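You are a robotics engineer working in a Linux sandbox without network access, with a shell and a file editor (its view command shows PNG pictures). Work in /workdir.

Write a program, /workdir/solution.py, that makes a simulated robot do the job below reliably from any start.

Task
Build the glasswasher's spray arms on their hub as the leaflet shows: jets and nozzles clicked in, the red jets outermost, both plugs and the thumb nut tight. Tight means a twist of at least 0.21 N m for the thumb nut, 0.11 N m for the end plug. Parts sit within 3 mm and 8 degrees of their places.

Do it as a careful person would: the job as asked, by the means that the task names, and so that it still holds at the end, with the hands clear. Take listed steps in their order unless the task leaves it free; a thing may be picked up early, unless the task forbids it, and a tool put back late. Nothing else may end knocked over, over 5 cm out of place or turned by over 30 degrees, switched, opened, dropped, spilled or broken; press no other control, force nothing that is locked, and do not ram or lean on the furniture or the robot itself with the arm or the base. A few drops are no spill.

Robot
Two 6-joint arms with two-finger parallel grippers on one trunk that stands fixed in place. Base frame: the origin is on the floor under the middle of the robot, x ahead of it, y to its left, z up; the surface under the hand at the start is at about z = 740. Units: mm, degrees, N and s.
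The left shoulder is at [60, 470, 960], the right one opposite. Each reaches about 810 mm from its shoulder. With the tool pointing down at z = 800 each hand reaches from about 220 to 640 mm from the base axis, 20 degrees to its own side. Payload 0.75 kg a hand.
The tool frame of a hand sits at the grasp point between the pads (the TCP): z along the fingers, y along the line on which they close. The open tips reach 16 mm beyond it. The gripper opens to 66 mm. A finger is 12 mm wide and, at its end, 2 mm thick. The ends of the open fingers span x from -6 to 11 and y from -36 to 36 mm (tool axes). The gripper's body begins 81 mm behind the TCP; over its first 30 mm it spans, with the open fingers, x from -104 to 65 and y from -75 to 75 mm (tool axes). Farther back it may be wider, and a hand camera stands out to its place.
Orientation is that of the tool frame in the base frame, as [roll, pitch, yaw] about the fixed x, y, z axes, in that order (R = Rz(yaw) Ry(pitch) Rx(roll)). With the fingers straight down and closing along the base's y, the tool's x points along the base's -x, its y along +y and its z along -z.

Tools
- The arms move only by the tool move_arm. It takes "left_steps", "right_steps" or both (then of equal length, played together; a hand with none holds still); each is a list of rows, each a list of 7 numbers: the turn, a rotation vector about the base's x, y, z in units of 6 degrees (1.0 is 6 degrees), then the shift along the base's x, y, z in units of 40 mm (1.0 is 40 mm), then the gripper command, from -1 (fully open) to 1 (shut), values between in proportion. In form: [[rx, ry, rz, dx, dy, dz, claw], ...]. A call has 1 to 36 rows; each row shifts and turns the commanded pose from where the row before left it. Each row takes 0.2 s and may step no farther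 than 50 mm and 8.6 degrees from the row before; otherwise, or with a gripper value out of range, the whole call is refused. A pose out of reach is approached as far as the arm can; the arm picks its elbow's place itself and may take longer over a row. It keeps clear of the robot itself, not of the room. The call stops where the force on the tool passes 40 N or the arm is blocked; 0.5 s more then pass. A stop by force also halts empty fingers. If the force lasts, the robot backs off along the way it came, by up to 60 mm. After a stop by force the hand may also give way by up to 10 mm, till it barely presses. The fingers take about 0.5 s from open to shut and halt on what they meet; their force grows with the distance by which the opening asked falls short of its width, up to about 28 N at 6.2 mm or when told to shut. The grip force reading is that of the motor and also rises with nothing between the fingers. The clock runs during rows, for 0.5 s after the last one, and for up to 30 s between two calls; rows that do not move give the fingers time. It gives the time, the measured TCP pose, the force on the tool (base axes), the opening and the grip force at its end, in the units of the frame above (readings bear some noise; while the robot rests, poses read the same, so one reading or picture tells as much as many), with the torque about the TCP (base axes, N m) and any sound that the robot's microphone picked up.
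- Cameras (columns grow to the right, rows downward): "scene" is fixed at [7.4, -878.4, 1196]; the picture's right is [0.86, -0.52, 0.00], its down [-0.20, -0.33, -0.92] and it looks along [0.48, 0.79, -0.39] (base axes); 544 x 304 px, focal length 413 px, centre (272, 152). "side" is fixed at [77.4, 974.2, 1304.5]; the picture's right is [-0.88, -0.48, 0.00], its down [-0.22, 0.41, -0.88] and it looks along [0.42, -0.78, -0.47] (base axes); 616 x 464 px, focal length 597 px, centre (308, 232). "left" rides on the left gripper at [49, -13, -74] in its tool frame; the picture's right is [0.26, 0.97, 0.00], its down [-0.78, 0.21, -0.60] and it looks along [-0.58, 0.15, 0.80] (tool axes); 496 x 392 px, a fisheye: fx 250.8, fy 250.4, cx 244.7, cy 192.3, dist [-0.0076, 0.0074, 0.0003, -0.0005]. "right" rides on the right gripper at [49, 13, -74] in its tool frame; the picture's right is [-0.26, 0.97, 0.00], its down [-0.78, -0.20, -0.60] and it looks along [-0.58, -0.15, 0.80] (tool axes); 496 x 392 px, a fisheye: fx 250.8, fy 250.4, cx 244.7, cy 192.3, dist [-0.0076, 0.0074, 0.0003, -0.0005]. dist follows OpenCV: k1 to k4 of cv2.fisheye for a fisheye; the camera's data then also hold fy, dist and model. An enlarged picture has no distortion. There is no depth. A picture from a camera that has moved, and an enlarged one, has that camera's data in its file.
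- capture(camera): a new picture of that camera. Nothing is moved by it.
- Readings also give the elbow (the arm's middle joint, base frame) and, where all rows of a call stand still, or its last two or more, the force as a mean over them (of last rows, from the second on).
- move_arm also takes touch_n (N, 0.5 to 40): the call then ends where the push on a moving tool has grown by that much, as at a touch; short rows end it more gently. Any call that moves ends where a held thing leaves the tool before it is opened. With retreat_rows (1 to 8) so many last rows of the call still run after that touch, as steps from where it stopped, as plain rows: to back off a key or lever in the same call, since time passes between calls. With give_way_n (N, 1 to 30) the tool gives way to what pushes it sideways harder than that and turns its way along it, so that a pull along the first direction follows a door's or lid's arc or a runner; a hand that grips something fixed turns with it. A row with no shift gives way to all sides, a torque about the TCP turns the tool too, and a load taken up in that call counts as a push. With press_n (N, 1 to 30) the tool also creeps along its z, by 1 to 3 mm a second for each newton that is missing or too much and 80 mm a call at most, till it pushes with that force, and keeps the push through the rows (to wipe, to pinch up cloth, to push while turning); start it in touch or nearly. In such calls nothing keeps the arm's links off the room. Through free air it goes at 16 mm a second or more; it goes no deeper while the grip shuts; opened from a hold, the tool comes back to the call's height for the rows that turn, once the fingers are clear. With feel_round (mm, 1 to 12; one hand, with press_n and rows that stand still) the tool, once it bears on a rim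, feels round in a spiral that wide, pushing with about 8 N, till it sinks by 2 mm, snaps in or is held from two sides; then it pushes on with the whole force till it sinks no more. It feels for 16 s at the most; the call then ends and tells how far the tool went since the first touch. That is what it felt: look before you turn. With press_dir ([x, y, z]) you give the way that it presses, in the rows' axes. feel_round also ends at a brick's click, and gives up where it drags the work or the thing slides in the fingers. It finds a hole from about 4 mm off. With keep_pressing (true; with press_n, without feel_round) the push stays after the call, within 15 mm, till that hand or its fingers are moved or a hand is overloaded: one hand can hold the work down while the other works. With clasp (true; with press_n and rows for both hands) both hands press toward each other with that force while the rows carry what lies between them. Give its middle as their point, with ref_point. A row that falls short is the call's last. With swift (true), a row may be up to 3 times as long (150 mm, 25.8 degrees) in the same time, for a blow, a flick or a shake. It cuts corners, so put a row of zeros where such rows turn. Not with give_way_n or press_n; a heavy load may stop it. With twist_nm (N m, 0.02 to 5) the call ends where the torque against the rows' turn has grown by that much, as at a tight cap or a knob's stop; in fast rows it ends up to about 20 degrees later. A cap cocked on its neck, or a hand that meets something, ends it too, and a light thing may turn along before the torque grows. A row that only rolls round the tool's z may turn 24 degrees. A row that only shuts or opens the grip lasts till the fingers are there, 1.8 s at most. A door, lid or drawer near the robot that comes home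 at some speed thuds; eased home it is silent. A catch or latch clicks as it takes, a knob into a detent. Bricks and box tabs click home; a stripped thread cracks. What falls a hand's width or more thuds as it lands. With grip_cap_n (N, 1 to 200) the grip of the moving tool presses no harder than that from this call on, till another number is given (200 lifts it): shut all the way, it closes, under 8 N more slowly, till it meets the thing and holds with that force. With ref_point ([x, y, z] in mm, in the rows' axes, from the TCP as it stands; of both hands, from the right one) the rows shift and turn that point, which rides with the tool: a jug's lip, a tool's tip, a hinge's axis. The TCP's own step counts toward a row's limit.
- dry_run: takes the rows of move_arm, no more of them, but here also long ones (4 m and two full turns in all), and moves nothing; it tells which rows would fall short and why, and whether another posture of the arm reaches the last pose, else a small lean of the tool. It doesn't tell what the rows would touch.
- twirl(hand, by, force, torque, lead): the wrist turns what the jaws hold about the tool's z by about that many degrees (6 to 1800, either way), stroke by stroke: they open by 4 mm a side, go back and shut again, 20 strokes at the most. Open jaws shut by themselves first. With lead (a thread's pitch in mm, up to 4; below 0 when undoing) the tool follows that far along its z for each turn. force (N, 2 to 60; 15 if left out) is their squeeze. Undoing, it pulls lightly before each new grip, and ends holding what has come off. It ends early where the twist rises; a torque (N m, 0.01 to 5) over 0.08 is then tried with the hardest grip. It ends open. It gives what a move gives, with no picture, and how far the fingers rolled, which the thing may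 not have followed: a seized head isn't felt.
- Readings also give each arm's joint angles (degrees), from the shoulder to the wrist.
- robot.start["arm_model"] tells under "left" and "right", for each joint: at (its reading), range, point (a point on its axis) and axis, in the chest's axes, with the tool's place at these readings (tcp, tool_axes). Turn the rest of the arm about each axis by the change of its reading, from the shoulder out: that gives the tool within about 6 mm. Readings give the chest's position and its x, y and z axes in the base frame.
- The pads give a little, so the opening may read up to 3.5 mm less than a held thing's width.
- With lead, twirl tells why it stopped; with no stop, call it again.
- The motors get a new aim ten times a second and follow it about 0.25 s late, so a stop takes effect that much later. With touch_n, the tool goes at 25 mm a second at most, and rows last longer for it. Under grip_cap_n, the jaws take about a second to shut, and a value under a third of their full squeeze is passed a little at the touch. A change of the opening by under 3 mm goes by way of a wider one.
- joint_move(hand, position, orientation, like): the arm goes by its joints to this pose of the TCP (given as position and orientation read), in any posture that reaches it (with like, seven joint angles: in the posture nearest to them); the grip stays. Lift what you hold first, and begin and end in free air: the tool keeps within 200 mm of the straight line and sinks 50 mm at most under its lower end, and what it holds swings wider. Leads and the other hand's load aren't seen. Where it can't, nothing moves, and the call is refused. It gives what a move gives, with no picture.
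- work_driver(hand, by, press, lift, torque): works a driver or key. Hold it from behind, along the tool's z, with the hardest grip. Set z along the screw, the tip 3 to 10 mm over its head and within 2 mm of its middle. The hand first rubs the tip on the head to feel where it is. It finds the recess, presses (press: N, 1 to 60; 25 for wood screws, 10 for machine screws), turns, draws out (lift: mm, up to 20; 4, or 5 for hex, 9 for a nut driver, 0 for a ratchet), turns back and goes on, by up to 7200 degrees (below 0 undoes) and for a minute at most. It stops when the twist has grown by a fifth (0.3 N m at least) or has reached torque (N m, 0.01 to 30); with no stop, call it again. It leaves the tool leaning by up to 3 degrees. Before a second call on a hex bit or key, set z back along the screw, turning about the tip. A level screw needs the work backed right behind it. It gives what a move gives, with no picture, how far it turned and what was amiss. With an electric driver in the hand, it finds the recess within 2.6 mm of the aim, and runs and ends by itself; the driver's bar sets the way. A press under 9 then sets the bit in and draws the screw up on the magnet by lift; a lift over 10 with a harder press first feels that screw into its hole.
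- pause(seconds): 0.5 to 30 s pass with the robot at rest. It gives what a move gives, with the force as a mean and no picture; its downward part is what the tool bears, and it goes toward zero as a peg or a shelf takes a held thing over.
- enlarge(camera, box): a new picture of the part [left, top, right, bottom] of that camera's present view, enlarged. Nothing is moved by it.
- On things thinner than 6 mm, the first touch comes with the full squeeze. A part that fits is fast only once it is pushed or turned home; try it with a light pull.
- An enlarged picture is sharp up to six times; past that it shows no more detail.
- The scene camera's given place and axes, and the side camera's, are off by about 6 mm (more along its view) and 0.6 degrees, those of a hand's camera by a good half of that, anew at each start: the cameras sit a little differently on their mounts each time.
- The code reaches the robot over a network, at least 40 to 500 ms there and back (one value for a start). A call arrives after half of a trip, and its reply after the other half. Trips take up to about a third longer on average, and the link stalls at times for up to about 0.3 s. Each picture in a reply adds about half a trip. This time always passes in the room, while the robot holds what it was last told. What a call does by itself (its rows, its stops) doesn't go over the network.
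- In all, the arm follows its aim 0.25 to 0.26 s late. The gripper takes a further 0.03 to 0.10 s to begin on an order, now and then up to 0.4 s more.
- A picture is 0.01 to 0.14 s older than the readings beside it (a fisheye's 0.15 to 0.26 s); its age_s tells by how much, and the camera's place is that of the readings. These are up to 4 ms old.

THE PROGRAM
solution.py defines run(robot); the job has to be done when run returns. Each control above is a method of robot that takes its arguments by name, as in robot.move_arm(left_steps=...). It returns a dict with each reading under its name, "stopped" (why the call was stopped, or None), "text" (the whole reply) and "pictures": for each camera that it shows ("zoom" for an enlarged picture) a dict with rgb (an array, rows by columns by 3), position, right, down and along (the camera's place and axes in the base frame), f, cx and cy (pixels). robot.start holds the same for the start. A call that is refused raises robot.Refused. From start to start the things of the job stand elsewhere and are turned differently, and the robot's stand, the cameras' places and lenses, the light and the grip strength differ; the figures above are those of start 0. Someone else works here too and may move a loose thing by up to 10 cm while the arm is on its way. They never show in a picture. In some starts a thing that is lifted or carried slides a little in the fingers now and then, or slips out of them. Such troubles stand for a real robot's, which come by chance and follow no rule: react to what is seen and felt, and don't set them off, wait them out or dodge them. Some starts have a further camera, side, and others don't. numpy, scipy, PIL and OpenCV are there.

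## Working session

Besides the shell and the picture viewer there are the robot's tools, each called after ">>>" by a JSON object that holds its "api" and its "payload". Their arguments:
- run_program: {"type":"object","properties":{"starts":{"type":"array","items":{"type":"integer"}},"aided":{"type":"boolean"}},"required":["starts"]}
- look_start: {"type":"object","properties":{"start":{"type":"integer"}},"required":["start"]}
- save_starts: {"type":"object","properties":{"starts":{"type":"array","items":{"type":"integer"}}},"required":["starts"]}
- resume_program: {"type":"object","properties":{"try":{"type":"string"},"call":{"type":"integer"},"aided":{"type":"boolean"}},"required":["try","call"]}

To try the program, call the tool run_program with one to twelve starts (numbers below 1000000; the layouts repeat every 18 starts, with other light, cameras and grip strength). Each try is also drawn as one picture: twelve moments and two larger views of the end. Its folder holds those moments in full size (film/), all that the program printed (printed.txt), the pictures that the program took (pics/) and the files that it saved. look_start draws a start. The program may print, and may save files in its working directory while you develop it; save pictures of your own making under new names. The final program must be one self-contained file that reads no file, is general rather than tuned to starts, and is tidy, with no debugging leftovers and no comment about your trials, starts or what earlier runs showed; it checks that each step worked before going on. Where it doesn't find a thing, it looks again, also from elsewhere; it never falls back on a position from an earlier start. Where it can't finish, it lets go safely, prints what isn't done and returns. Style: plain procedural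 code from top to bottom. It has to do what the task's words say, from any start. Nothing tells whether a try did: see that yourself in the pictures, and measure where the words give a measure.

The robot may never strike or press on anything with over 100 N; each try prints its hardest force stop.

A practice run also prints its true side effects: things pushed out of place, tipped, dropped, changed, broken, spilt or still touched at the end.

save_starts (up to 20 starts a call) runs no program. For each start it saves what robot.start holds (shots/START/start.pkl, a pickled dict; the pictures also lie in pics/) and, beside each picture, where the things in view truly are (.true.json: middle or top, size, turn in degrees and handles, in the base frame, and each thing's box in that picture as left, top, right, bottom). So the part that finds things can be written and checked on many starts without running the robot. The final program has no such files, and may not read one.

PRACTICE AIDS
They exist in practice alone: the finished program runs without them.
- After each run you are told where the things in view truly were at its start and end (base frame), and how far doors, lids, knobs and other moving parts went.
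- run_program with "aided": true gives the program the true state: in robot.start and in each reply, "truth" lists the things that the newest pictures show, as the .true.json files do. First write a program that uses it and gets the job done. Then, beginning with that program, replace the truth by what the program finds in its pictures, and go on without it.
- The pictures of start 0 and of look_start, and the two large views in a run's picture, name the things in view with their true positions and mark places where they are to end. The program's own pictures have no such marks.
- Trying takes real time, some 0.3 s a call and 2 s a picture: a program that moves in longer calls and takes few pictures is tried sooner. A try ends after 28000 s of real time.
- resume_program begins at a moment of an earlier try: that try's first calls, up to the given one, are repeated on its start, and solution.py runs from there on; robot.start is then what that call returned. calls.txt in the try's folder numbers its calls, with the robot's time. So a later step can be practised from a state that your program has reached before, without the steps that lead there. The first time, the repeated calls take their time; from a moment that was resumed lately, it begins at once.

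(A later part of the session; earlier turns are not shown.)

```bash
cd /workdir; cat dev/src/k_do.py
```

```text
# ---------------------------------------------------------------- taking and leaving parts

def approach(leg):
    """Hovers over the leg's thing and measures it; False if the plan has to be made anew."""
    hand, thing = leg.hand, leg.part

    def target():
        return handle_of(thing) if leg.slides else thing

    def cost():
        return grip_costs(hand, target(), leg.grip[None], obstacles(thing))[0]

    planned, expected = posed(thing, thing.place, thing.axes), cost()
    place, axes = grip_pose(target(), leg.grip)
    hand.opening = min(66, thing.shape.spread * 2 + 30)
    if not travel(hand, place - (HOVER + 25 * (thing is world.hub)) * axes[:, 2], axes):
        back_off(hand)
        survey()
        return False
    if not inspect(hand, thing) and not (back_off(hand, 30) and inspect(hand, thing)):
        world.missed.append(planned)
        survey()
        return False
    return (cost() < expected + 1.5 and angle_between(planned.axes[:, 2], thing.axes[:, 2]) < 10
            and norm(planned.place - thing.place) < 12)


def reach_in(hand, thing, grip, gap=GAP):
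    """Brings the open fingers round a thing, first to just before it; False if they don't get there."""
    place, axes = grip_pose(thing, grip)
    hand.opening = min(66, thing.shape.width + 2 * gap) if thing.shape.width else 0
    before = np.clip(thing.shape.band[1] - (place + axes @ FINGERTIP - thing.place) @ thing.axes[:, 2], 8, 16) + 6
    return settle(hand, place - before * axes[:, 2], axes, 1.8, 3) and settle(hand, place, axes, 1.4, 2)


def grasp(hand, thing, grip, gap=GAP):
    """Shuts the fingers on a thing; if they don't hold it alone and squarely, they let go and back off."""
    if reach_in(hand, thing, grip, gap):
        set_jaws(hand, 0)
        log("  grip", reading(hand, "opening"), reading(hand, "gripper_force"))  #DBG
        if is_gripped(hand, thing):
            return True
        set_jaws(hand, thing.shape.width + 2 * gap)
    back_off(hand)
    return False


def take_hold(hand, part, grip):
    """Notes the part as held; the fingers have centred and squared it."""
    place, axes = grip_pose(part, grip)
    miss = axes.T @ (true_pose(hand)[0] - place) * [1, 0, 1]
    place, axes = grip_pose(part, grip * [1, 1, 1, 0])
    note_hold(hand, part, place + axes @ miss, axes)
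    hand.held = part


def is_lost(hand):
    """Whether the part has left the fingers; if so, it is looked for."""
    if reading(hand, "opening") > hand.held.shape.width / 2:
        return False
    log("LOST", hand.held.kind, true_pose(hand)[0])  #DBG
    hand.held = None
    call("pause", seconds=2)
    back_off(hand, 25)
    survey()
    return True


def let_go(hand):
    part = hand.held
    relax(hand)
    move_to(part, held_pose(hand))
    set_jaws(hand, part.shape.width + 2 * GAP)
    hand.held = None
    back_off(hand)


def best_release(hand, goal, rise):
    """The cost and the axes of the best way to turn the held part at its goal; a thread needs room to be started."""
    turns = goal.axes @ about(2, np.arange(0, 360, 6 if goal.shape.round else 180))
    costs = pose_costs(hand, *tool_for(hand, goal.place, turns), goal.shape.width + 6, obstacles(hand.held), rise)
    if goal.kind in TWIST and is_aloft(goal):
        costs = costs + np.mean([np.minimum(np.roll(costs, steps), 12) for steps in range(12)], 0)
    return costs.min(), turns[costs.argmin()]


def bring_over(hand, goal, height):
    """Carries the held part to so far above its goal and looks how it sits; returns its axes there, or None."""
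    for _ in range(2):
        cost, axes = best_release(hand, goal, 15)
        if cost > 40:
            return None
        place, tool = tool_for(hand, goal.place + height * goal.axes[:, 2] * (goal.axes[2, 2] > 0.5)
                               + height * UP * (goal.axes[2, 2] <= 0.5), axes)
        if not travel(hand, place, tool) or not is_gripped(hand, hand.held):
            return None
        see_held(hand)
        if norm(turn_of(held_pose(hand).axes @ axes.T)) < 8:
            break
    return axes


def put_down(hand, goal):
    """Sets the held part on the table; False if it is still in the hand."""
    part, axes = hand.held, bring_over(hand, goal, 22)
    if axes is not None and settle(hand, *tool_for(hand, goal.place + 5 * UP, axes), 2, 2):
        glide(hand, *tool_for(hand, goal.place - 2 * UP, axes), 4)
        if not is_lost(hand):
            let_go(hand)
            if not inspect(hand, part):
                survey()
        return True
    return is_lost(hand)


def set_aside(hand):
    """Puts the held part down wherever its grip allows."""
    part = hand.held
    move_to(part, held_pose(hand))
    poses = waiting_poses(part, keep_out(world.hub.place), [hand])
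    if part.shape.round:
        poses += lying_poses(poses[:2])
    costs = [toll + 5 * (pose.axes[2, 2] < 0.5) + best_release(hand, pose, 15)[0] for toll, pose in poses]
    if not any(put_down(hand, poses[index][1]) for index in np.argsort(costs)[:3]):
        raise RuntimeError(f"no place was found for the {part.kind}")


def slide(leg):
    """Draws the hub by its boss, or a flat part under the fingertips, over the table."""
    hand, thing, shift = leg.hand, leg.part, (leg.goal.place - leg.part.place) * [1, 1, 0]
    if thing is world.hub:
        force, ready = 12 * unit(shift), grasp(hand, handle_of(thing), leg.grip, 7)
    else:
        force, ready = 1.5 * unit(shift) - 4 * UP, reach_in(hand, handle_of(thing), leg.grip) or not back_off(hand)
        ready = ready and glide(hand, true_pose(hand)[0] - 3 * UP, true_pose(hand)[1], 4, force=force * UP)
    if not ready:
        return
    (start, axes), origin, count = true_pose(hand), thing.place, int(norm(shift) / 30) + 1
    for index in range(1, count + 5):
        target = start + shift * min(1, index / count)
        if not glide(hand, target, axes, 9, force=force):
            break
        thing.place = origin + (true_pose(hand)[0] - start) * [1, 1, 0]
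        miss = (true_pose(hand)[0] - target) * [1, 1, 0]
        if index >= count and miss @ unit(shift) > -5:
            break
        if thing is world.hub:
            force = force - 0.4 * miss
            force *= min(1, 22 / norm(force))
    relax(hand)
    if thing is world.hub:
        set_jaws(hand, 54)
    back_off(hand, HOVER + 25)
    set_jaws(hand, 66)
    if not inspect(hand, thing, 6):
        survey()


# ---------------------------------------------------------------- fitting parts

CLICKING = ("red jet", "blue jet", "nozzle")
TWIST = {"end plug": 0.11, "thumb nut": 0.21}


def heights_of(step):
    """How far above its seat a part is clear of its carrier, and how far above it the two first fit closely."""
    kind, _, (_, _, height), _ = STEPS[step]
    if SHAPES[kind].stem:
        return SHAPES[kind].stem, SHAPES[kind].stem
    return 152 - height, (54 if height < 54 else 130 if height < 130 else 152) - height


def seat_offset(step, part):
    seat = seat_of(step)
    return (part.place - seat.place) @ seat.axes


def over_seat(hand, step, offset, yaw):
    """The tool's pose that holds the part at this offset from its seat and so turned on it."""
    seat = seat_of(step)
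    return tool_for(hand, seat.place + np.asarray(offset) @ seat.axes.T, seat.axes @ about(2, yaw))


def lower(hand, step, yaw, height, push, wiggle=False):
    """Pushes the held part toward a height over its seat, if asked in a small circle; returns the height it gets to."""
    gap = seat_offset(step, held_pose(hand))[2] - height
    offsets = np.linspace([0, 0, height + gap], [0, 0, height], int(abs(gap) / 15) + 2)[1:]
    if wiggle:
        offsets = height * UP + np.r_[[1.6] * 12, 0][:, None] * heading(np.arange(13) * 45)
    waypoints = joints_of(hand, *over_seat(hand, step, offsets, yaw))
    moved = follow([(hand, waypoints)], 1.5 if wiggle else 12 if gap > 20 else 4, force=-push * UP)
    log("    at", height, push, "wiggle" * wiggle, seat_offset(step, held_pose(hand)), world.heard.strip(), np.array(reading(hand, "force")))  #DBG
    return seat_offset(step, held_pose(hand))[2] if moved else np.inf


def has_entered(hand, step):
    """Looks whether the held part stands upright and well inside its hole or on its stud."""
    see_held(hand)
    see_carrier(hand, step, [held_pose(hand)])
    part = held_pose(hand)
    tilt = angle_between(part.axes[:, 2], seat_of(step).axes[:, 2])
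    log("    entered?", seat_offset(step, part), "tilt", tilt)  #DBG
    return seat_offset(step, part)[2] < heights_of(step)[1] - 4 and tilt < 7


def slip_over(hand, step, yaw):
    """Lets the held part down the spindle."""
    entry = heights_of(step)[1]
    if all(lower(hand, step, yaw, max(entry - 9, 0), *way) > entry - 3 for way in ((0,), (2,), (3, True))):
        return False
    return any(lower(hand, step, yaw, *way) < enough
               for *way, enough in ((0, 0, 1), (-1, 2, 2.5), (-1, 3, True, 2.5), (-1, 7, 2.5)))


def click_in(hand, step, yaw):
    """Pushes the held part into its hole till it clicks, but no harder than the grip holds."""
    for push, wiggle in ((0, False), (3, False), (3, True), (6, False), (10, False)):
        if "snap" not in world.heard and push == 6 and not has_entered(hand, step):
            return False
        if "snap" not in world.heard and np.isinf(lower(hand, step, yaw, 0, push, wiggle)):
            return False
    return "snap" in world.heard or has_entered(hand, step)


def start_thread(hand, step, yaw):
    """Sets the held part on its thread and gives it a first part of a turn, so that it stands by itself."""
    if np.isinf(lower(hand, step, yaw, 3, 0) + lower(hand, step, yaw, 3, 1.5)):
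        return False
    if not any(np.isfinite(lower(hand, step, yaw, 3, push, True)) and has_entered(hand, step) for push in (1.5, 4)):
        return False
    places, axes = over_seat(hand, step, seat_offset(step, held_pose(hand)) * UP, yaw - np.arange(0, 91, 10))
    costs = pose_costs(hand, places, axes, hand.held.shape.width + 6, obstacles(hand.held), 5)
    count = max(1, np.argmax(np.r_[costs > 10, True]))
    log("    thread start", 10 * count - 10)  #DBG
    follow([(hand, joints_of(hand, places[:count], axes[:count]))], 30, force=-1.0 * UP, twist_nm=0.15)
    return True


def is_seated(hand, step, part):
    """Looks whether the part sits upright on its carrier, and notes how far it stands proud."""
    see_carrier(hand, step, [part])
    seat, play = seat_of(step), 0.3 if part.shape.stem else 0.8
    guess = unspun(posed(part, seat.place + part.proud * seat.axes[:, 2], seat.axes), part.axes) if part.shape.round else part
    result = fit(guess, [look(hand, middle_of(guess), min(35 + 4 * part.shape.spread, 300))],
                 [play, play, 3, 2, 2, 0] if part.shape.small else [2, 2, 2, 1, 1, 2 * (not part.shape.round)], seat.axes,
                 [thing for thing in [world.hub] + list(world.fitted.values()) if thing is not part])
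    offset, tilt = seat_offset(step, result), angle_between(result.axes[:, 2], seat.axes[:, 2])
    log("  seated?", step, "v", len(DBG.views) - 1, offset, "tilt", tilt, "sup", result.support)  #DBG
    highest = heights_of(step)[1] - 2 if part.kind in TWIST or part.kind in CLICKING else 3
    if result.support < 0.35 or norm(offset[:2]) > 3 or tilt > 7 or not -5 < offset[2] < highest:
        return False
    move_to(part, result)
    part.proud = max(offset[2], 0)
    return True


def note_fit(hand, step, part):
    """Lists the part as fitted if it sits on its carrier, else as loose; True if it sits there."""
    world.loose = [other for other in world.loose if other is not part]
    world.fitted.pop(step, None)
    if is_seated(hand, step, part):
        part.axes = part.axes @ about(2, 180 * (part.axes[:, 0] @ seat_of(step).axes[:, 0] < 0))
        world.fitted[step] = part
        return True
    world.loose.append(part)
    inspect(hand, part)
    return False


def fit_on(hand, step):
    """Puts the held part on its carrier; if it won't go on, it is set aside for a new try."""
    part, (clear, entry) = hand.held, heights_of(step)
    put_in = start_thread if part.kind in TWIST else click_in if part.kind in CLICKING else slip_over
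    axes = bring_over(hand, seat_of(step), clear + 14)
    for _ in range(5 if axes is not None else 0):
        if not see_carrier(hand, step, [held_pose(hand)]):
            set_aside(hand)
            return survey()
        yaw = bearing(seat_of(step).axes.T @ axes[:, 0])
        yaw = yaw if part.shape.round else 180 * round(yaw / 180)
        if (settle(hand, *over_seat(hand, step, (entry + 4) * UP, yaw), 0.7, 7) and put_in(hand, step, yaw)
                and is_gripped(hand, part)):
            let_go(hand)
            part.proud = 4.5 * (part.kind in TWIST)
            if note_fit(hand, step, part) and (put_in is slip_over or "snap" in world.heard):
                part.proud = 0.0
                world.done.add(step)
            return
        log("RETRY", step)  #DBG
        if not is_gripped(hand, part) or not glide(hand, *over_seat(hand, step, (clear + 14) * UP, yaw), rest=1):
            break
        see_held(hand)
    if not is_lost(hand):
        set_aside(hand)


def carry_out(leg, step=None):
    """Does one leg: a slide, a move to a waiting place, or, with a step, the fitting of its part."""
    hand, part = leg.hand, leg.part
    log("LEG", step, part.kind, part.place, hand.name, leg.grip, "slide" if leg.slides else "", "to", leg.goal.place, "cost", leg.cost)  #DBG
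    if not approach(leg):
        return
    if leg.slides:
        return slide(leg)
    if not grasp(hand, part, leg.grip):
        return
    take_hold(hand, part, leg.grip)
    place, axes = true_pose(hand)
    on_spindle = norm((part.place - world.hub.place)[:2]) < 12
    rise = world.hub.place[2] + 166 - part.place[2] if on_spindle else 15
    glide(hand, place + rise * UP - (0 if on_spindle or is_aloft(part) else 12) * axes[:, 2], axes, 15)
    if is_lost(hand):
        return
    if step is not None:
        fit_on(hand, step)
    elif not put_down(hand, leg.goal):
        set_aside(hand)


def press_home(step):
    """Presses a jet or nozzle that stands proud with the shut fingertips; True once it is down."""
    part = world.fitted[step]
    choice = best_grips(handle_of(part), obstacles(part))
    best = np.unravel_index(choice.costs.argmin(), choice.costs.shape)
    hand, grip = world.hands[best[0]], choice.grips[best]
    place, axes = grip_pose(handle_of(part), grip)
    log("PRESS", step, hand.name, grip, choice.costs[best])  #DBG
    hand.opening = 50
    if not travel(hand, place - HOVER * axes[:, 2], axes) or not note_fit(hand, step, part):
        return False
    if part.proud > 0.7 and reach_in(hand, handle_of(part), grip):
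        place, axes = grip_pose(handle_of(part), grip)
        for push in (2, 6, 10, 15):
            if "snap" in world.heard or not glide(hand, place - 3.5 * UP, axes, 4, force=-push * UP):
                break
        relax(hand)
        back_off(hand)
        set_jaws(hand, 50)
    return note_fit(hand, step, part) and (part.proud < 1.1 or "snap" in world.heard)


# ---------------------------------------------------------------- screwing

def plan_strokes(part, things):
    """The hand, and the grips from first to last, of the best clockwise stroke about the part's axis."""
    best, azimuths = (np.inf, None, None), np.arange(360, -150, -10)
    for hand in world.hands:
        for lean in np.arange(0, 46, 5):
            options = grid([lean], [0], azimuths, [0])
            costs = grip_costs(hand, part, options, things, 5) + (lean / 30) ** 2
            for count in (16, 13, 10, 7, 5):
                worst = np.lib.stride_tricks.sliding_window_view(costs, count).max(1) + 24 / (count - 1)
                best = min(best, (worst.min(), hand, options[worst.argmin():][:count]), key=lambda option: option[0])
    log("  strokes", best[0], best[1] and best[1].name, best[1] and best[2][[0, -1]].ravel())  #DBG
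    return best[1:]


def wrist_twist(hand):
    """The clockwise twist that the fingers exert about the upright, from the wrist's last joint."""
    axis = true_pose(hand)[1][:, 2]
    return np.dot(reading(hand, "moment"), read_pose(hand)[1][:, 2]) / axis[2]


def swing(hand, part, grip, azimuth, speed, **options):
    """Turns the tool about the part's axis from its present azimuth to another one."""
    now = azimuth + wrap(bearing(true_pose(hand)[1][:, 1]) - 90 - azimuth)
    arc = grid(grip[:1], grip[1:2], np.linspace(now, azimuth, int(abs(now - azimuth) / 10) + 2)[1:], [0])
    return follow([(hand, joints_of(hand, *grip_pose(part, arc)))], speed, **options)


def proves_tight(hand, part, grip, needed):
    """Turns on in small steps till the wrist's twist is well over what is needed."""
    for step in range(1, 10):
        if not swing(hand, part, grip, grip[2] - 5 * step, 30) or not is_gripped(hand, part):
            return False
        log("    twist", wrist_twist(hand), np.array(reading(hand, "force")))  #DBG
        if wrist_twist(hand) > 1.25 * needed + 0.12:
            return True
    return False


def turn_down(hand, part, stroke):
    """Turns a part that stands between the open fingers, stroke by stroke; True once it is tight."""
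    first, needed, resisted = stroke[0], TWIST[part.kind], False
    pressed = posed(part, part.place - 1.5 * UP, part.axes)
    for _ in range(int(2400 / (first[2] - stroke[-1, 2]))):
        set_jaws(hand, 0)
        if not is_gripped(hand, part):
            break
        tight = resisted and proves_tight(hand, pressed, first, needed)
        resisted = not resisted and not (swing(hand, pressed, first, stroke[-1, 2], 45, twist_nm=needed + 0.08)
                                         and wrist_twist(hand) < needed)
        log("  stroke", resisted, tight, wrist_twist(hand), wrap(bearing(true_pose(hand)[1][:, 1]) - 90 - first[2]), reading(hand, "opening"), true_pose(hand)[0] - part.place, np.array(reading(hand, "force")))  #DBG
        if not is_gripped(hand, part):
            break
        relax(hand)
        set_jaws(hand, part.shape.width + 12)
        if tight or not swing(hand, part, first, first[2], 45):
            return tight
    return False


def tighten(step):
    """Screws a plug or the nut down; True once it is tight and on its seat."""
    part = world.fitted[step]
    hand, stroke = plan_strokes(posed(part, part.place, np.eye(3)), obstacles(part))
    if hand is None:
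        return False
    place, axes = grip_pose(posed(part, part.place, np.eye(3)), stroke[0])
    hand.opening = part.shape.width + 24
    if not travel(hand, place - HOVER * axes[:, 2], axes) or not note_fit(hand, step, part):
        return False
    upright = posed(part, part.place, np.eye(3))
    tight = reach_in(hand, upright, stroke[0], 6) and turn_down(hand, upright, stroke)
    set_jaws(hand, part.shape.width + 12)
    back_off(hand)
    part.proud = 0.0 if tight else part.proud / 2
    return note_fit(hand, step, part) and tight and part.proud < 2.5


# ---------------------------------------------------------------- the job

def prepare_site():
    """Clears a place where the hands reach all of the work, and draws the hub there."""
    for slides_left in range(4, -1, -1):
        site = choose_site() if slides_left else world.hub.place
        for _ in range(30):
            areas = keep_out(site)
            leg = min([NO_WAY] + [plan_way(part, None, areas) for part in in_the_way(areas)], key=lambda option: option.cost)
            if leg.goal is None:
                break
            carry_out(leg)
        if norm(site - world.hub.place) < 8:
            return
        leg = plan_hub_slide(site)
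        if leg.goal is not None:
            carry_out(leg)


def bring(step):
    """Does the next leg that brings a part for the step toward its seat."""
    seat = seat_of(step)
    if not loose_for(step):
        world.loose.append(seat_of(step))
    areas = keep_out(world.hub.place) if seat.shape.round else []
    leg = min([NO_WAY] + [plan_way(part, seat, areas) for part in loose_for(step)], key=lambda option: option.cost)
    if leg.goal is None:
        survey()
    else:
        carry_out(leg, step if leg.goal is seat else None)


def build():
    """Works on the first open step till none is left; a part that is heard to pop out opens its step again."""
    tries = [0] * len(STEPS)
    while len(world.done) < len(STEPS):
        step, world.heard = min(set(range(len(STEPS))) - world.done), ""
        tries[step] += 1
        if tries[step] > 20:
            raise RuntimeError(f"the {STEPS[step][0]} could not be fitted")
        if step not in world.fitted:
            bring(step)
        elif tighten(step) if STEPS[step][0] in TWIST else press_home(step):
            world.fitted[step].proud = 0.0
            world.done.add(step)
        if "pop" in world.heard:
            world.done -= {other for other in world.done if STEPS[other][0] in CLICKING}
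        if step in world.done: checkpoint(step)  #DBG
```

```bash
cd /workdir; cat dev/src/a_base.py dev/src/b_calib.py dev/src/dbg.py
```

```text
"""Builds the glasswasher's spray arms on their hub, in the order of the leaflet."""
from types import SimpleNamespace as Record

import cv2
import numpy as np
from scipy.fft import fft2, ifft2
from scipy.ndimage import gaussian_filter1d
from scipy.sparse import coo_matrix
from scipy.sparse.csgraph import dijkstra
from scipy.spatial import cKDTree
from scipy.spatial.transform import Rotation

HANDS = ("left", "right")
TABLE = 740.0
UP = np.array([0.0, 0.0, 1.0])
world = Record()


# ---------------------------------------------------------------- geometry

def turn(vector):
    """Rotation matrices of rotation vectors given in degrees."""
    vector = np.asarray(vector, float)
    return Rotation.from_rotvec(vector.reshape(-1, 3), degrees=True).as_matrix().reshape(vector.shape + (3,))


def turn_of(matrix):
    return Rotation.from_matrix(matrix).as_rotvec(degrees=True)


def about(axis, degrees):
    """Rotation matrices about the x (0), y (1) or z (2) axis."""
    angle = np.radians(degrees)
    matrix = np.zeros(np.shape(angle) + (3, 3))
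    i, j = (axis + 1) % 3, (axis + 2) % 3
    matrix[..., axis, axis] = 1
    matrix[..., i, i] = matrix[..., j, j] = np.cos(angle)
    matrix[..., j, i] = np.sin(angle)
    matrix[..., i, j] = -np.sin(angle)
    return matrix


def norm(vector):
    return np.sqrt((np.asarray(vector, float) ** 2).sum(-1))


def unit(vector):
    return vector / (norm(vector)[..., None] + 1e-12)


def apply(matrix, vector):
    return (matrix @ np.asarray(vector, float)[..., None])[..., 0]


def inverse(matrix):
    return np.swapaxes(matrix, -1, -2)


def wrap(degrees, period=360):
    return (degrees + period / 2) % period - period / 2


def bearing(vector):
    return np.degrees(np.arctan2(vector[..., 1], vector[..., 0]))


def angle_between(first, second):
    return np.degrees(np.arccos(np.clip((first * second).sum(-1), -1, 1)))


def tilt_of(direction):
    return angle_between(direction, UP)


def heading(degrees):
    return about(2, degrees)[..., 0]


def grid(*axes):
    """All combinations of the given values, one to a row."""
    return np.stack(np.meshgrid(*axes, indexing="ij"), -1).reshape(-1, len(axes)).astype(float)


# ---------------------------------------------------------------- kinematics

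UPPER_ARM, FOREARM, HAND_LENGTH = 305.94, 300.0, 200.0
FINGERTIP = np.array([2.9, 0.0, 16.4])
STIFFNESS = np.array([1.2, 2.5, 2.4, 1.0, 1.0, 0.35])  # N m for each degree
FINGERS_DOWN = np.diag([-1.0, 1.0, -1.0])
JOINT_LOW = np.array([-150, -60, 15, -165, 9, -168.0])
JOINT_HIGH = np.array([150, 81, 150, 165, 121, 168.0])


def tool_axes(yaw, lean=0.0, roll=0.0):
    """The tool faces yaw, its fingers reach out that way by lean, and it is rolled sideways."""
    return about(2, yaw) @ about(0, roll) @ about(1, -np.asarray(lean)) @ FINGERS_DOWN


def elbow_and_wrist(hand, joints):
    swing, upper, fore = about(2, joints[..., 0]), joints[..., 1], joints[..., 1] + joints[..., 2]
    elbow = hand.shoulder + UPPER_ARM * (swing @ about(1, upper))[..., 2]
    return elbow, elbow + FOREARM * (swing @ about(1, fore))[..., 2]


def pose_of(hand, joints):
    axes = (about(2, joints[..., 0]) @ about(1, joints[..., 1] + joints[..., 2]) @ about(2, joints[..., 3])
            @ about(1, joints[..., 4]) @ about(2, joints[..., 5]))
    return elbow_and_wrist(hand, joints)[1] + HAND_LENGTH * axes[..., 2], axes


def joints_of(hand, place, axes):
    wrist = place - HAND_LENGTH * axes[..., 2] - hand.shoulder
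    cosine = (norm(wrist) ** 2 - UPPER_ARM ** 2 - FOREARM ** 2) / (2 * UPPER_ARM * FOREARM)
    bend = np.arccos(np.clip(cosine, -1, 1))
    lift = (np.arctan2(norm(wrist[..., :2]), wrist[..., 2])
            - np.arctan2(FOREARM * np.sin(bend), UPPER_ARM + FOREARM * np.cos(bend)))
    rest = inverse(about(2, bearing(wrist)) @ about(1, np.degrees(lift + bend))) @ axes
    return np.degrees(np.stack([np.radians(bearing(wrist)), lift, bend,
                                np.arctan2(rest[..., 1, 2], rest[..., 0, 2]),
                                np.radians(tilt_of(rest[..., 2])),
                                np.arctan2(rest[..., 2, 1], -rest[..., 2, 0])], -1))


def joint_margin(hand, joints):
    """Degrees by which true joint angles stay inside the arm's useful range."""
    read = joints - hand.offset
    return np.minimum(read - JOINT_LOW, JOINT_HIGH - read).min(-1)


# ---------------------------------------------------------------- robot calls

def call(name, **arguments):
    reply = getattr(world.robot, name)(**arguments)
    if "left_position" in reply:
        world.reading = reply
    world.heard += " " + str(reply.get("heard", ""))
    debug_call(name, arguments, reply)  #DBG
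    return reply


def reading(hand, name):
    return world.reading[hand.name + "_" + name]


def read_pose(hand):
    angles = reading(hand, "orientation")
    return np.array(reading(hand, "position")), Rotation.from_euler("xyz", angles, degrees=True).as_matrix()


def true_joints(hand):
    return joints_of(hand, *read_pose(hand)) + hand.offset


def true_pose(hand):
    return pose_of(hand, true_joints(hand))


def camera_axes(picture):
    return Rotation.from_matrix(np.c_[picture["right"], picture["down"], picture["along"]]).as_matrix()


def set_up(robot):
    world.robot, world.reading, world.hands, world.heard = robot, robot.start, [], ""
    world.hub, world.loose, world.fitted, world.done, world.missed = None, [], {}, set(), []
    for name in HANDS:
        shoulder = np.add(robot.start["arm_model"][name]["point"][1], robot.start["chest position"])
        hand = Record(name=name, side=np.sign(shoulder[1]), shoulder=shoulder.round(), offset=np.zeros(6),
                      opening=66.0, held=None, bias=np.zeros(6))
        place, axes = read_pose(hand)
        picture = robot.start["pictures"][name]
        hand.given_mount = (axes.T @ (picture["position"] - place), axes.T @ camera_axes(picture))
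        hand.mount = hand.given_mount
        hand.lens = lens_of(picture)
        hand.command = joints_of(hand, place, axes)
        world.hands.append(hand)


# ---------------------------------------------------------------- motion

def sag_and_friction(joints):
    """How far each joint hangs below its aim, and how far it trails it, in degrees."""
    sag = np.zeros(joints.shape) + [0, 0.62, 0.57, 0, -0.18, 0]
    sag[..., 1] += 0.9 * np.sin(np.radians(joints[..., 1]))
    friction = np.zeros(joints.shape) + [0.25, 0, 0.5, 0.19, 0.15, 0.33]
    friction[..., 1] = 0.58 * sag[..., 1]
    return sag, friction


def rows_for(hand, commands):
    places, axes = pose_of(hand, np.vstack([hand.command, commands]))
    claw = np.full((len(commands), 1), np.clip(1 - hand.opening / 33, -1, 1))
    return np.hstack([turn_of(axes[1:] @ inverse(axes[:-1])) / 6, np.diff(places, axis=0) / 40, claw]).tolist()


def play(moves, **options):
    """Sends (hand, commanded joints) pairs of equal length as rows; False if the move was stopped."""
    for first in range(0, len(moves[0][1]), 36):
        rows = {hand.name + "_steps": rows_for(hand, path[first:first + 36]) for hand, path in moves}
        reply = call("move_arm", **rows, **options)
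        for hand, path in moves:
            hand.command = path[first:first + 36][-1]
            debug_lag(hand, reply, options)  #DBG
        if reply["stopped"]:
            for hand, _ in moves:
                anchor(hand)
            return False
    return True


def path_lengths(hand, path):
    """Distance along a joint path, in which a degree of turn counts as 5.5 mm."""
    places, axes = pose_of(hand, path)
    steps = np.maximum(norm(np.diff(places, axis=0)), 5.5 * norm(turn_of(axes[1:] @ inverse(axes[:-1]))))
    return np.r_[0, np.cumsum(steps + 1e-6)]


def along(path, lengths, at):
    return np.stack([np.interp(at, lengths, column) for column in path.T], -1)


def give_under(hand, joints, force):
    """By how many degrees the aim has to lie beyond each soft joint for the fingertips to exert a force."""
    places, axes = pose_of(hand, joints + 0.01 * np.vstack([np.zeros(6), np.eye(6)]))
    tips = places + axes @ FINGERTIP
    return (tips[1:] - tips[0]) @ force / np.radians(10) / STIFFNESS


def paced(hand, waypoints, speed, force):
    """Commands, one to a row, that lead through true joint angles with an easy start and end."""
    path = np.vstack([true_joints(hand), waypoints]) - hand.offset
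    path = along(path, np.arange(len(path)), np.linspace(0, len(path) - 1, 6 * len(path)))
    lengths = path_lengths(hand, path)
    for count in range(1, 400):
        steps = np.minimum(speed, np.minimum(np.arange(1, count + 1) * 10.0, np.arange(count, 0, -1) * 7.0 - 3))
        if steps.sum() >= lengths[-1]:
            break
    path = along(path, lengths, np.r_[0, np.cumsum(steps)] / steps.sum() * lengths[-1])
    sag, friction = sag_and_friction(path[1:])
    sag += hand.bias - give_under(hand, path[len(path) // 2], force)
    commands, lead = path[1:] - sag, np.clip((hand.command - path[0] + sag[0]) / friction[0], -1, 1)
    for row, change in enumerate(np.diff(path, axis=0)):
        lead = np.clip(lead + change / 0.12, -1, 1)
        commands[row] += lead * friction[row]
    return commands


def within_rows(hand, commands):
    """Splits any step that is longer than a row may be."""
    path = np.vstack([hand.command, commands])
    pieces = np.ceil(np.diff(path_lengths(hand, path)) / 45).astype(int)
    return np.vstack([np.linspace(a, b, n + 1)[1:] for a, b, n in zip(path[:-1], path[1:], pieces)])


def follow(moves, speed=40.0, rest=0, force=np.zeros(3), **options):
    """Leads each hand through its true joint angles at so many mm a row, then rests so many rows."""
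    paths = [within_rows(hand, paced(hand, waypoints, speed, force)) for hand, waypoints in moves]
    count = max(map(len, paths)) + rest
    return play([(hand, path[np.minimum(np.arange(count), len(path) - 1)]) for (hand, _), path in zip(moves, paths)],
                **options)


def anchor(hand):
    """Makes the commanded pose known again, by setting it where the hand rests."""
    read = joints_of(hand, *read_pose(hand))
    hand.command = read - sag_and_friction(read)[0]
    place, axes = pose_of(hand, hand.command)
    call("joint_move", hand=hand.name, position=place.tolist(), like=list(reading(hand, "joint angles")),
         orientation=Rotation.from_matrix(axes).as_euler("xyz", degrees=True).tolist())


# ---------------------------------------------------------------- cameras

def lens_of(picture):
    height, width = picture["rgb"].shape[:2]
    fisheye = picture.get("model") == "fisheye"
    return Record(focal=np.array([picture["f"], picture.get("fy", picture["f"])]), size=np.array([width, height]),
                  middle=np.array([picture["cx"], picture["cy"]]), dist=picture["dist"] if fisheye else None)


def distortion(lens, angle):
    return 1 + sum(k * angle ** (2 * i + 2) for i, k in enumerate(lens.dist))


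def to_pixels(lens, points):
    """Pixels of points given in the camera's axes."""
    if lens.dist is None:
        return lens.middle + lens.focal * points[..., :2] / np.maximum(points[..., 2:], 1e-3)
    radius = norm(points[..., :2]) + 1e-9
    angle = np.arctan2(radius, points[..., 2])
    return lens.middle + lens.focal * points[..., :2] * (angle * distortion(lens, angle) / radius)[..., None]


def to_rays(lens, pixels):
    flat = (pixels - lens.middle) / lens.focal
    if lens.dist is None:
        return unit(np.concatenate([flat, np.ones(flat.shape[:-1] + (1,))], -1))
    angle = radius = norm(flat)[..., None] + 1e-9
    for _ in range(3):
        angle = radius / distortion(lens, angle)
    return np.concatenate([np.sin(angle) * flat / radius, np.cos(angle)], -1)


def camera_pose(hand, place, axes):
    return place + apply(axes, hand.mount[0]), axes @ hand.mount[1]


def locate_view(view):
    view.tool = pose_of(view.hand, view.joints + view.hand.offset)
    view.place, view.axes = camera_pose(view.hand, *view.tool)


def project(view, points):
    return to_pixels(view.lens, (points - view.place) @ view.axes)


def rays(view, pixels):
    return to_rays(view.lens, np.asarray(pixels, float)) @ view.axes.T


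def take_view(hand, box=None):
    """A picture of the hand's camera, enlarged if a box is given, with the camera's true pose."""
    if box is None:
        reply = call("capture", camera=hand.name)
    else:
        reply = call("enlarge", camera=hand.name, box=[float(value) for value in box])
    picture = next(iter(reply["pictures"].values()))
    axes = camera_axes(picture) @ hand.given_mount[1].T
    view = Record(hand=hand, rgb=picture["rgb"], lens=lens_of(picture), opening=reading(hand, "opening"),
                  joints=joints_of(hand, picture["position"] - axes @ hand.given_mount[0], axes))
    locate_view(view)
    debug_view(view, reply)  #DBG
    return view


# ---------------------------------------------------------------- the gripper

FINGER = [(16.4, -2.1, 7.9, 0.1, 1.7), (-24, -16.5, 16, 4, 19.5), (-45, -24, 27, 6, 26), (-81, -30, 28, 0, 30)]


def finger_sections(opening, margin=0.0):
    """Corners of both fingers' cross-sections in the tool's axes, by finger and section."""
    return np.array([[[(x, side * (opening / 2 + y), z + margin) for x in (back - margin, front + margin)
                       for y in (inner - margin, outer + margin)] for z, back, front, inner, outer in FINGER]
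                     for side in (-1, 1)])


def clear_of_fingers(view, margin):
    """A mask of the picture without the lens's dark rim, the gripper and so many mm round the fingers."""
    width, height = view.lens.size
    lines = to_rays(view.lens, grid(np.arange(1, height, 4), np.arange(1, width, 4))[:, ::-1])
    clear = (lines[:, 2] > 0.52) & (lines @ view.hand.mount[1][2] > 0.34)
    mask = cv2.resize(np.uint8(255) * clear.reshape(-1, (width + 2) // 4), (width, height), interpolation=cv2.INTER_NEAREST)
    mask[:3], mask[-3:], mask[:, :3], mask[:, -3:] = 0, 0, 0, 0
    for finger in finger_sections(view.opening, margin):
        for corners in np.hstack([finger[:-1], finger[1:]]):
            points = corners[:, None] + np.linspace(0, 1, 9)[:, None, None, None] * (corners - corners[:, None])
            local = (points.reshape(-1, 3) - view.hand.mount[0]) @ view.hand.mount[1]
            pixels = np.clip(to_pixels(view.lens, local[local[:, 2] > 1]), -2e4, 2e4)
            cv2.fillConvexPoly(mask, cv2.convexHull(pixels.round().astype(np.int32)), 0)
    return mask
# ---------------------------------------------------------------- calibration

def feature_matches(views):
    """View numbers and camera rays of the features that two pictures share."""
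    sift, found = cv2.SIFT_create(1200, contrastThreshold=0.012, enable_precise_upscale=True), []
    for view in views:
        keys, marks = sift.detectAndCompute(cv2.cvtColor(view.rgb, cv2.COLOR_RGB2GRAY), clear_of_fingers(view, 3))
        found.append((to_rays(view.lens, np.array([key.pt for key in keys])),
                      np.sqrt(marks / marks.sum(1, keepdims=True))))
    pairs, first, second = [], [], []
    for i, (rays_i, marks_i) in enumerate(found):
        for j, (rays_j, marks_j) in enumerate(found[:i]):
            likeness = marks_i @ marks_j.T
            best, rows = likeness.argmax(1), np.arange(len(likeness))
            top, mutual = likeness[rows, best], likeness.argmax(0)[best] == rows
            likeness[rows, best] = 0
            good = mutual & (1 - top < 0.62 * (1 - likeness.max(1)))
            pairs += [(i, j)] * good.sum()
            first.append(rays_i[good])
            second.append(rays_j[best[good]])
    return np.array(pairs), np.vstack(first), np.vstack(second)


def set_calibration(values, views):
    for hand, own in zip(world.hands, values.reshape(2, 12)):
        hand.offset = own[:6]
        hand.mount = (hand.given_mount[0] + own[6:9], turn(own[9:]) @ hand.given_mount[1])
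    for view in views:
        locate_view(view)


def calibrate(views):
    """Finds the joints' true zeros and the cameras' true mounts, so that the rays of shared features meet.

    Returns the points where they meet.
    """
    pairs, first, second = feature_matches(views)
    spread = np.tile([0.7, 0.7, 0.7, 2.5, 2.5, 2.5, 2.5, 2.5, 2.5, 0.3, 0.3, 0.3], 2)

    def misfit(values):
        set_calibration(values, views)
        places, axes = np.array([view.place for view in views]), np.array([view.axes for view in views])
        a, b = apply(axes[pairs[:, 0]], first), apply(axes[pairs[:, 1]], second)
        base, across = places[pairs[:, 1]] - places[pairs[:, 0]], np.cross(a, b)
        skew = (base * across).sum(1) / np.hypot(norm(np.cross(base, a)), norm(np.cross(base, b)))
        ranges = [(np.cross(base, ray) * across).sum(1) / (norm(across) ** 2 + 1e-9) for ray in (b, a)]
        ahead = (np.minimum(*ranges) > 60) & (np.maximum(*ranges) < 2500)
        return np.degrees(skew), ahead, places[pairs[:, 0]] + ranges[0][:, None] * a

    values = np.zeros(24)
    for scale in np.r_[np.geomspace(3, 0.1, 16), [0.1] * 4]:
        skew, ahead, _ = misfit(values)
        slopes = np.stack([(misfit(values + 0.01 * step)[0] - skew) / 0.01 for step in np.eye(24)], 1)
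        weight = ahead / (1 + (skew / scale) ** 2) ** 2 / (2 * scale) ** 2
        normal = slopes.T @ (weight[:, None] * slopes) + np.diag(spread ** -2.0)
        values = values - np.linalg.solve(normal, slopes.T @ (weight * skew) + values / spread ** 2)
    skew, ahead, points = misfit(values)
    agree = ahead & (np.abs(skew) < 0.15)
    log("calibration", len(skew), agree.sum(), values, np.sqrt(np.diag(np.linalg.inv(normal))) * 10)  #DBG
    DBG.cal = values  #DBG
    return points[agree]


import pickle, time, traceback, os
np.set_printoptions(precision=1, suppress=True, linewidth=200)
DBG = Record(views=[], file=None, truth={}, on=True, t0=time.time())
def log(*a):
    if not DBG.on: return
    if DBG.file is None: DBG.file = open('log.txt', 'w')
    a = [round(float(x), 2) if isinstance(x, (float, np.floating)) else x for x in a]
    print('%6.1f' % world.reading.get('time', 0), *a, file=DBG.file, flush=True)
def plain(x):
    return x
def debug_view(view, reply):
    view.number = len(DBG.views)
    d = {k: v for k, v in vars(view).items() if k not in ('hand', 'rgb')}
    d.update(hand=view.hand.name, png=cv2.imencode('.png', view.rgb)[1].tobytes(), truth=reply.get('truth'), time=world.reading['time'], held=getattr(view.hand.held, 'kind', None))
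    DBG.views.append(d)
def debug_save():
    hands = [{k: v for k, v in vars(h).items() if k in ('name', 'side', 'shoulder', 'offset', 'given_mount', 'mount', 'lens')} for h in world.hands]
    pickle.dump(dict(views=DBG.views, hands=hands, extra=getattr(DBG, 'extra', None)), open('log.pkl', 'wb'))
def guarded(fn, robot):
    try: fn(robot)
    except Exception:
        log(traceback.format_exc()); print(traceback.format_exc()[-400:])
    finally:
        log('cpu', time.process_time(), 'wall', time.time() - DBG.t0); debug_save()


TRUE_NAME={'hub':'spray arm hub','blue jet':'wash jet','red jet':'drive jet','nozzle':'rinse nozzle'}
def gauge(things,T):
    "rigid 2D map from truth to my frame, and the residuals"
    A=[];B=[];N=[]
    for t in T:
        c=[p for p in things if TRUE_NAME.get(p.kind,p.kind)==t['name']]
        if not c: N.append(t['name']+' MISSING'); continue
        mid=lambda p:p.place+p.shape.height/2*p.axes[:,2]
        p=min(c,key=lambda p:norm(mid(p)-t['centre']))
        if norm(mid(p)-t['centre'])>30: N.append(t['name']+' WRONG'); continue
        A.append(t['centre']);B.append(mid(p))
    A=np.array(A,float);B=np.array(B); a=A.mean(0);b=B.mean(0); z=((B-b)[:,0]+1j*(B-b)[:,1])@((A-a)[:,0]-1j*(A-a)[:,1]); R=about(2,np.degrees(np.angle(z)))
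    return R,b-R@a,B-b-(A-a)@R.T,N
def start_no(): return int(os.getcwd().split('_start')[-1].split('/')[0].split('_')[0])
def cached_survey(s):
    set_calibration(np.load(f'/workdir/runs/sv{s}/cal.npy'),[])
    L=pickle.load(open(f'/workdir/runs/sv{s}/things.pkl','rb')); T=[new_thing(*a) for a in L]
    world.trays,world.room,world.table,world.hub,world.loose=T[:3],T[3:6],T[6],T[7],T[8:]; world.leaflet=T[5]; world.fitted={}
    for h,g in zip(world.hands,np.load(f'/workdir/runs/sv{s}/grey.npy')): h.grey=g
DBG.calls=0
def debug_fit(f,views,others):
    for v in views:
        if getattr(v,'number',None) is not None and v.number<len(DBG.views): DBG.views[v.number].setdefault('drawn',[]).append(np.vstack([visible_edges(t,v,f+list(others))[1] for t in f]).astype(np.float32))
def debug_call(name,args,reply):
    DBG.calls+=1
    if reply.get('truth'): DBG.truth=reply['truth']
    odd={k:v for k,v in reply.items() if not k.startswith(('left','right','chest')) and 'times;' not in k and 'so far' not in k and k not in('stopped','text','time','pictures','truth')}
    if reply['stopped'] or odd: log('      ',name,reply['stopped'] or '',odd or '')
def checkpoint(tag):
    log('CHECKPOINT',tag,'call',DBG.calls)
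    d={k:v for k,v in vars(world).items() if k not in('robot',)}; d['reading']={k:v for k,v in world.reading.items() if k!='pictures'}
    pickle.dump((d,DBG.calls),open(f'cp_{tag}.pkl','wb'))
def restore(robot):
    "dev/resume.txt names a checkpoint"
    if robot.start['time']<.01: return False
    d,DBG.calls=pickle.load(open('/workdir/runs/'+open('/workdir/dev/resume.txt').read().strip(),'rb')); vars(world).update(d); world.robot=robot
    for t in world.loose+list(world.fitted.values())+[world.hub]: t.shape=SHAPES[t.kind]; t.proud=getattr(t,"proud",0.)
    world.done=d.get('done',set(range(world.next))); world.missed=d.get('missed',[])
    for h in world.hands: h.bias=getattr(h,'bias',np.zeros(6))
    return True
DBG.extra=[]
def debug_lag(hand,reply,options):
    if not options and not reply['stopped']: DBG.extra.append(dict(hand=hand.name,cmd=hand.command.copy(),q=joints_of(hand,*read_pose(hand)),F=reading(hand,'force'),M=reading(hand,'moment'),t=reply['time'],held=getattr(hand.held,'kind',None),bias=hand.bias.copy()))
```

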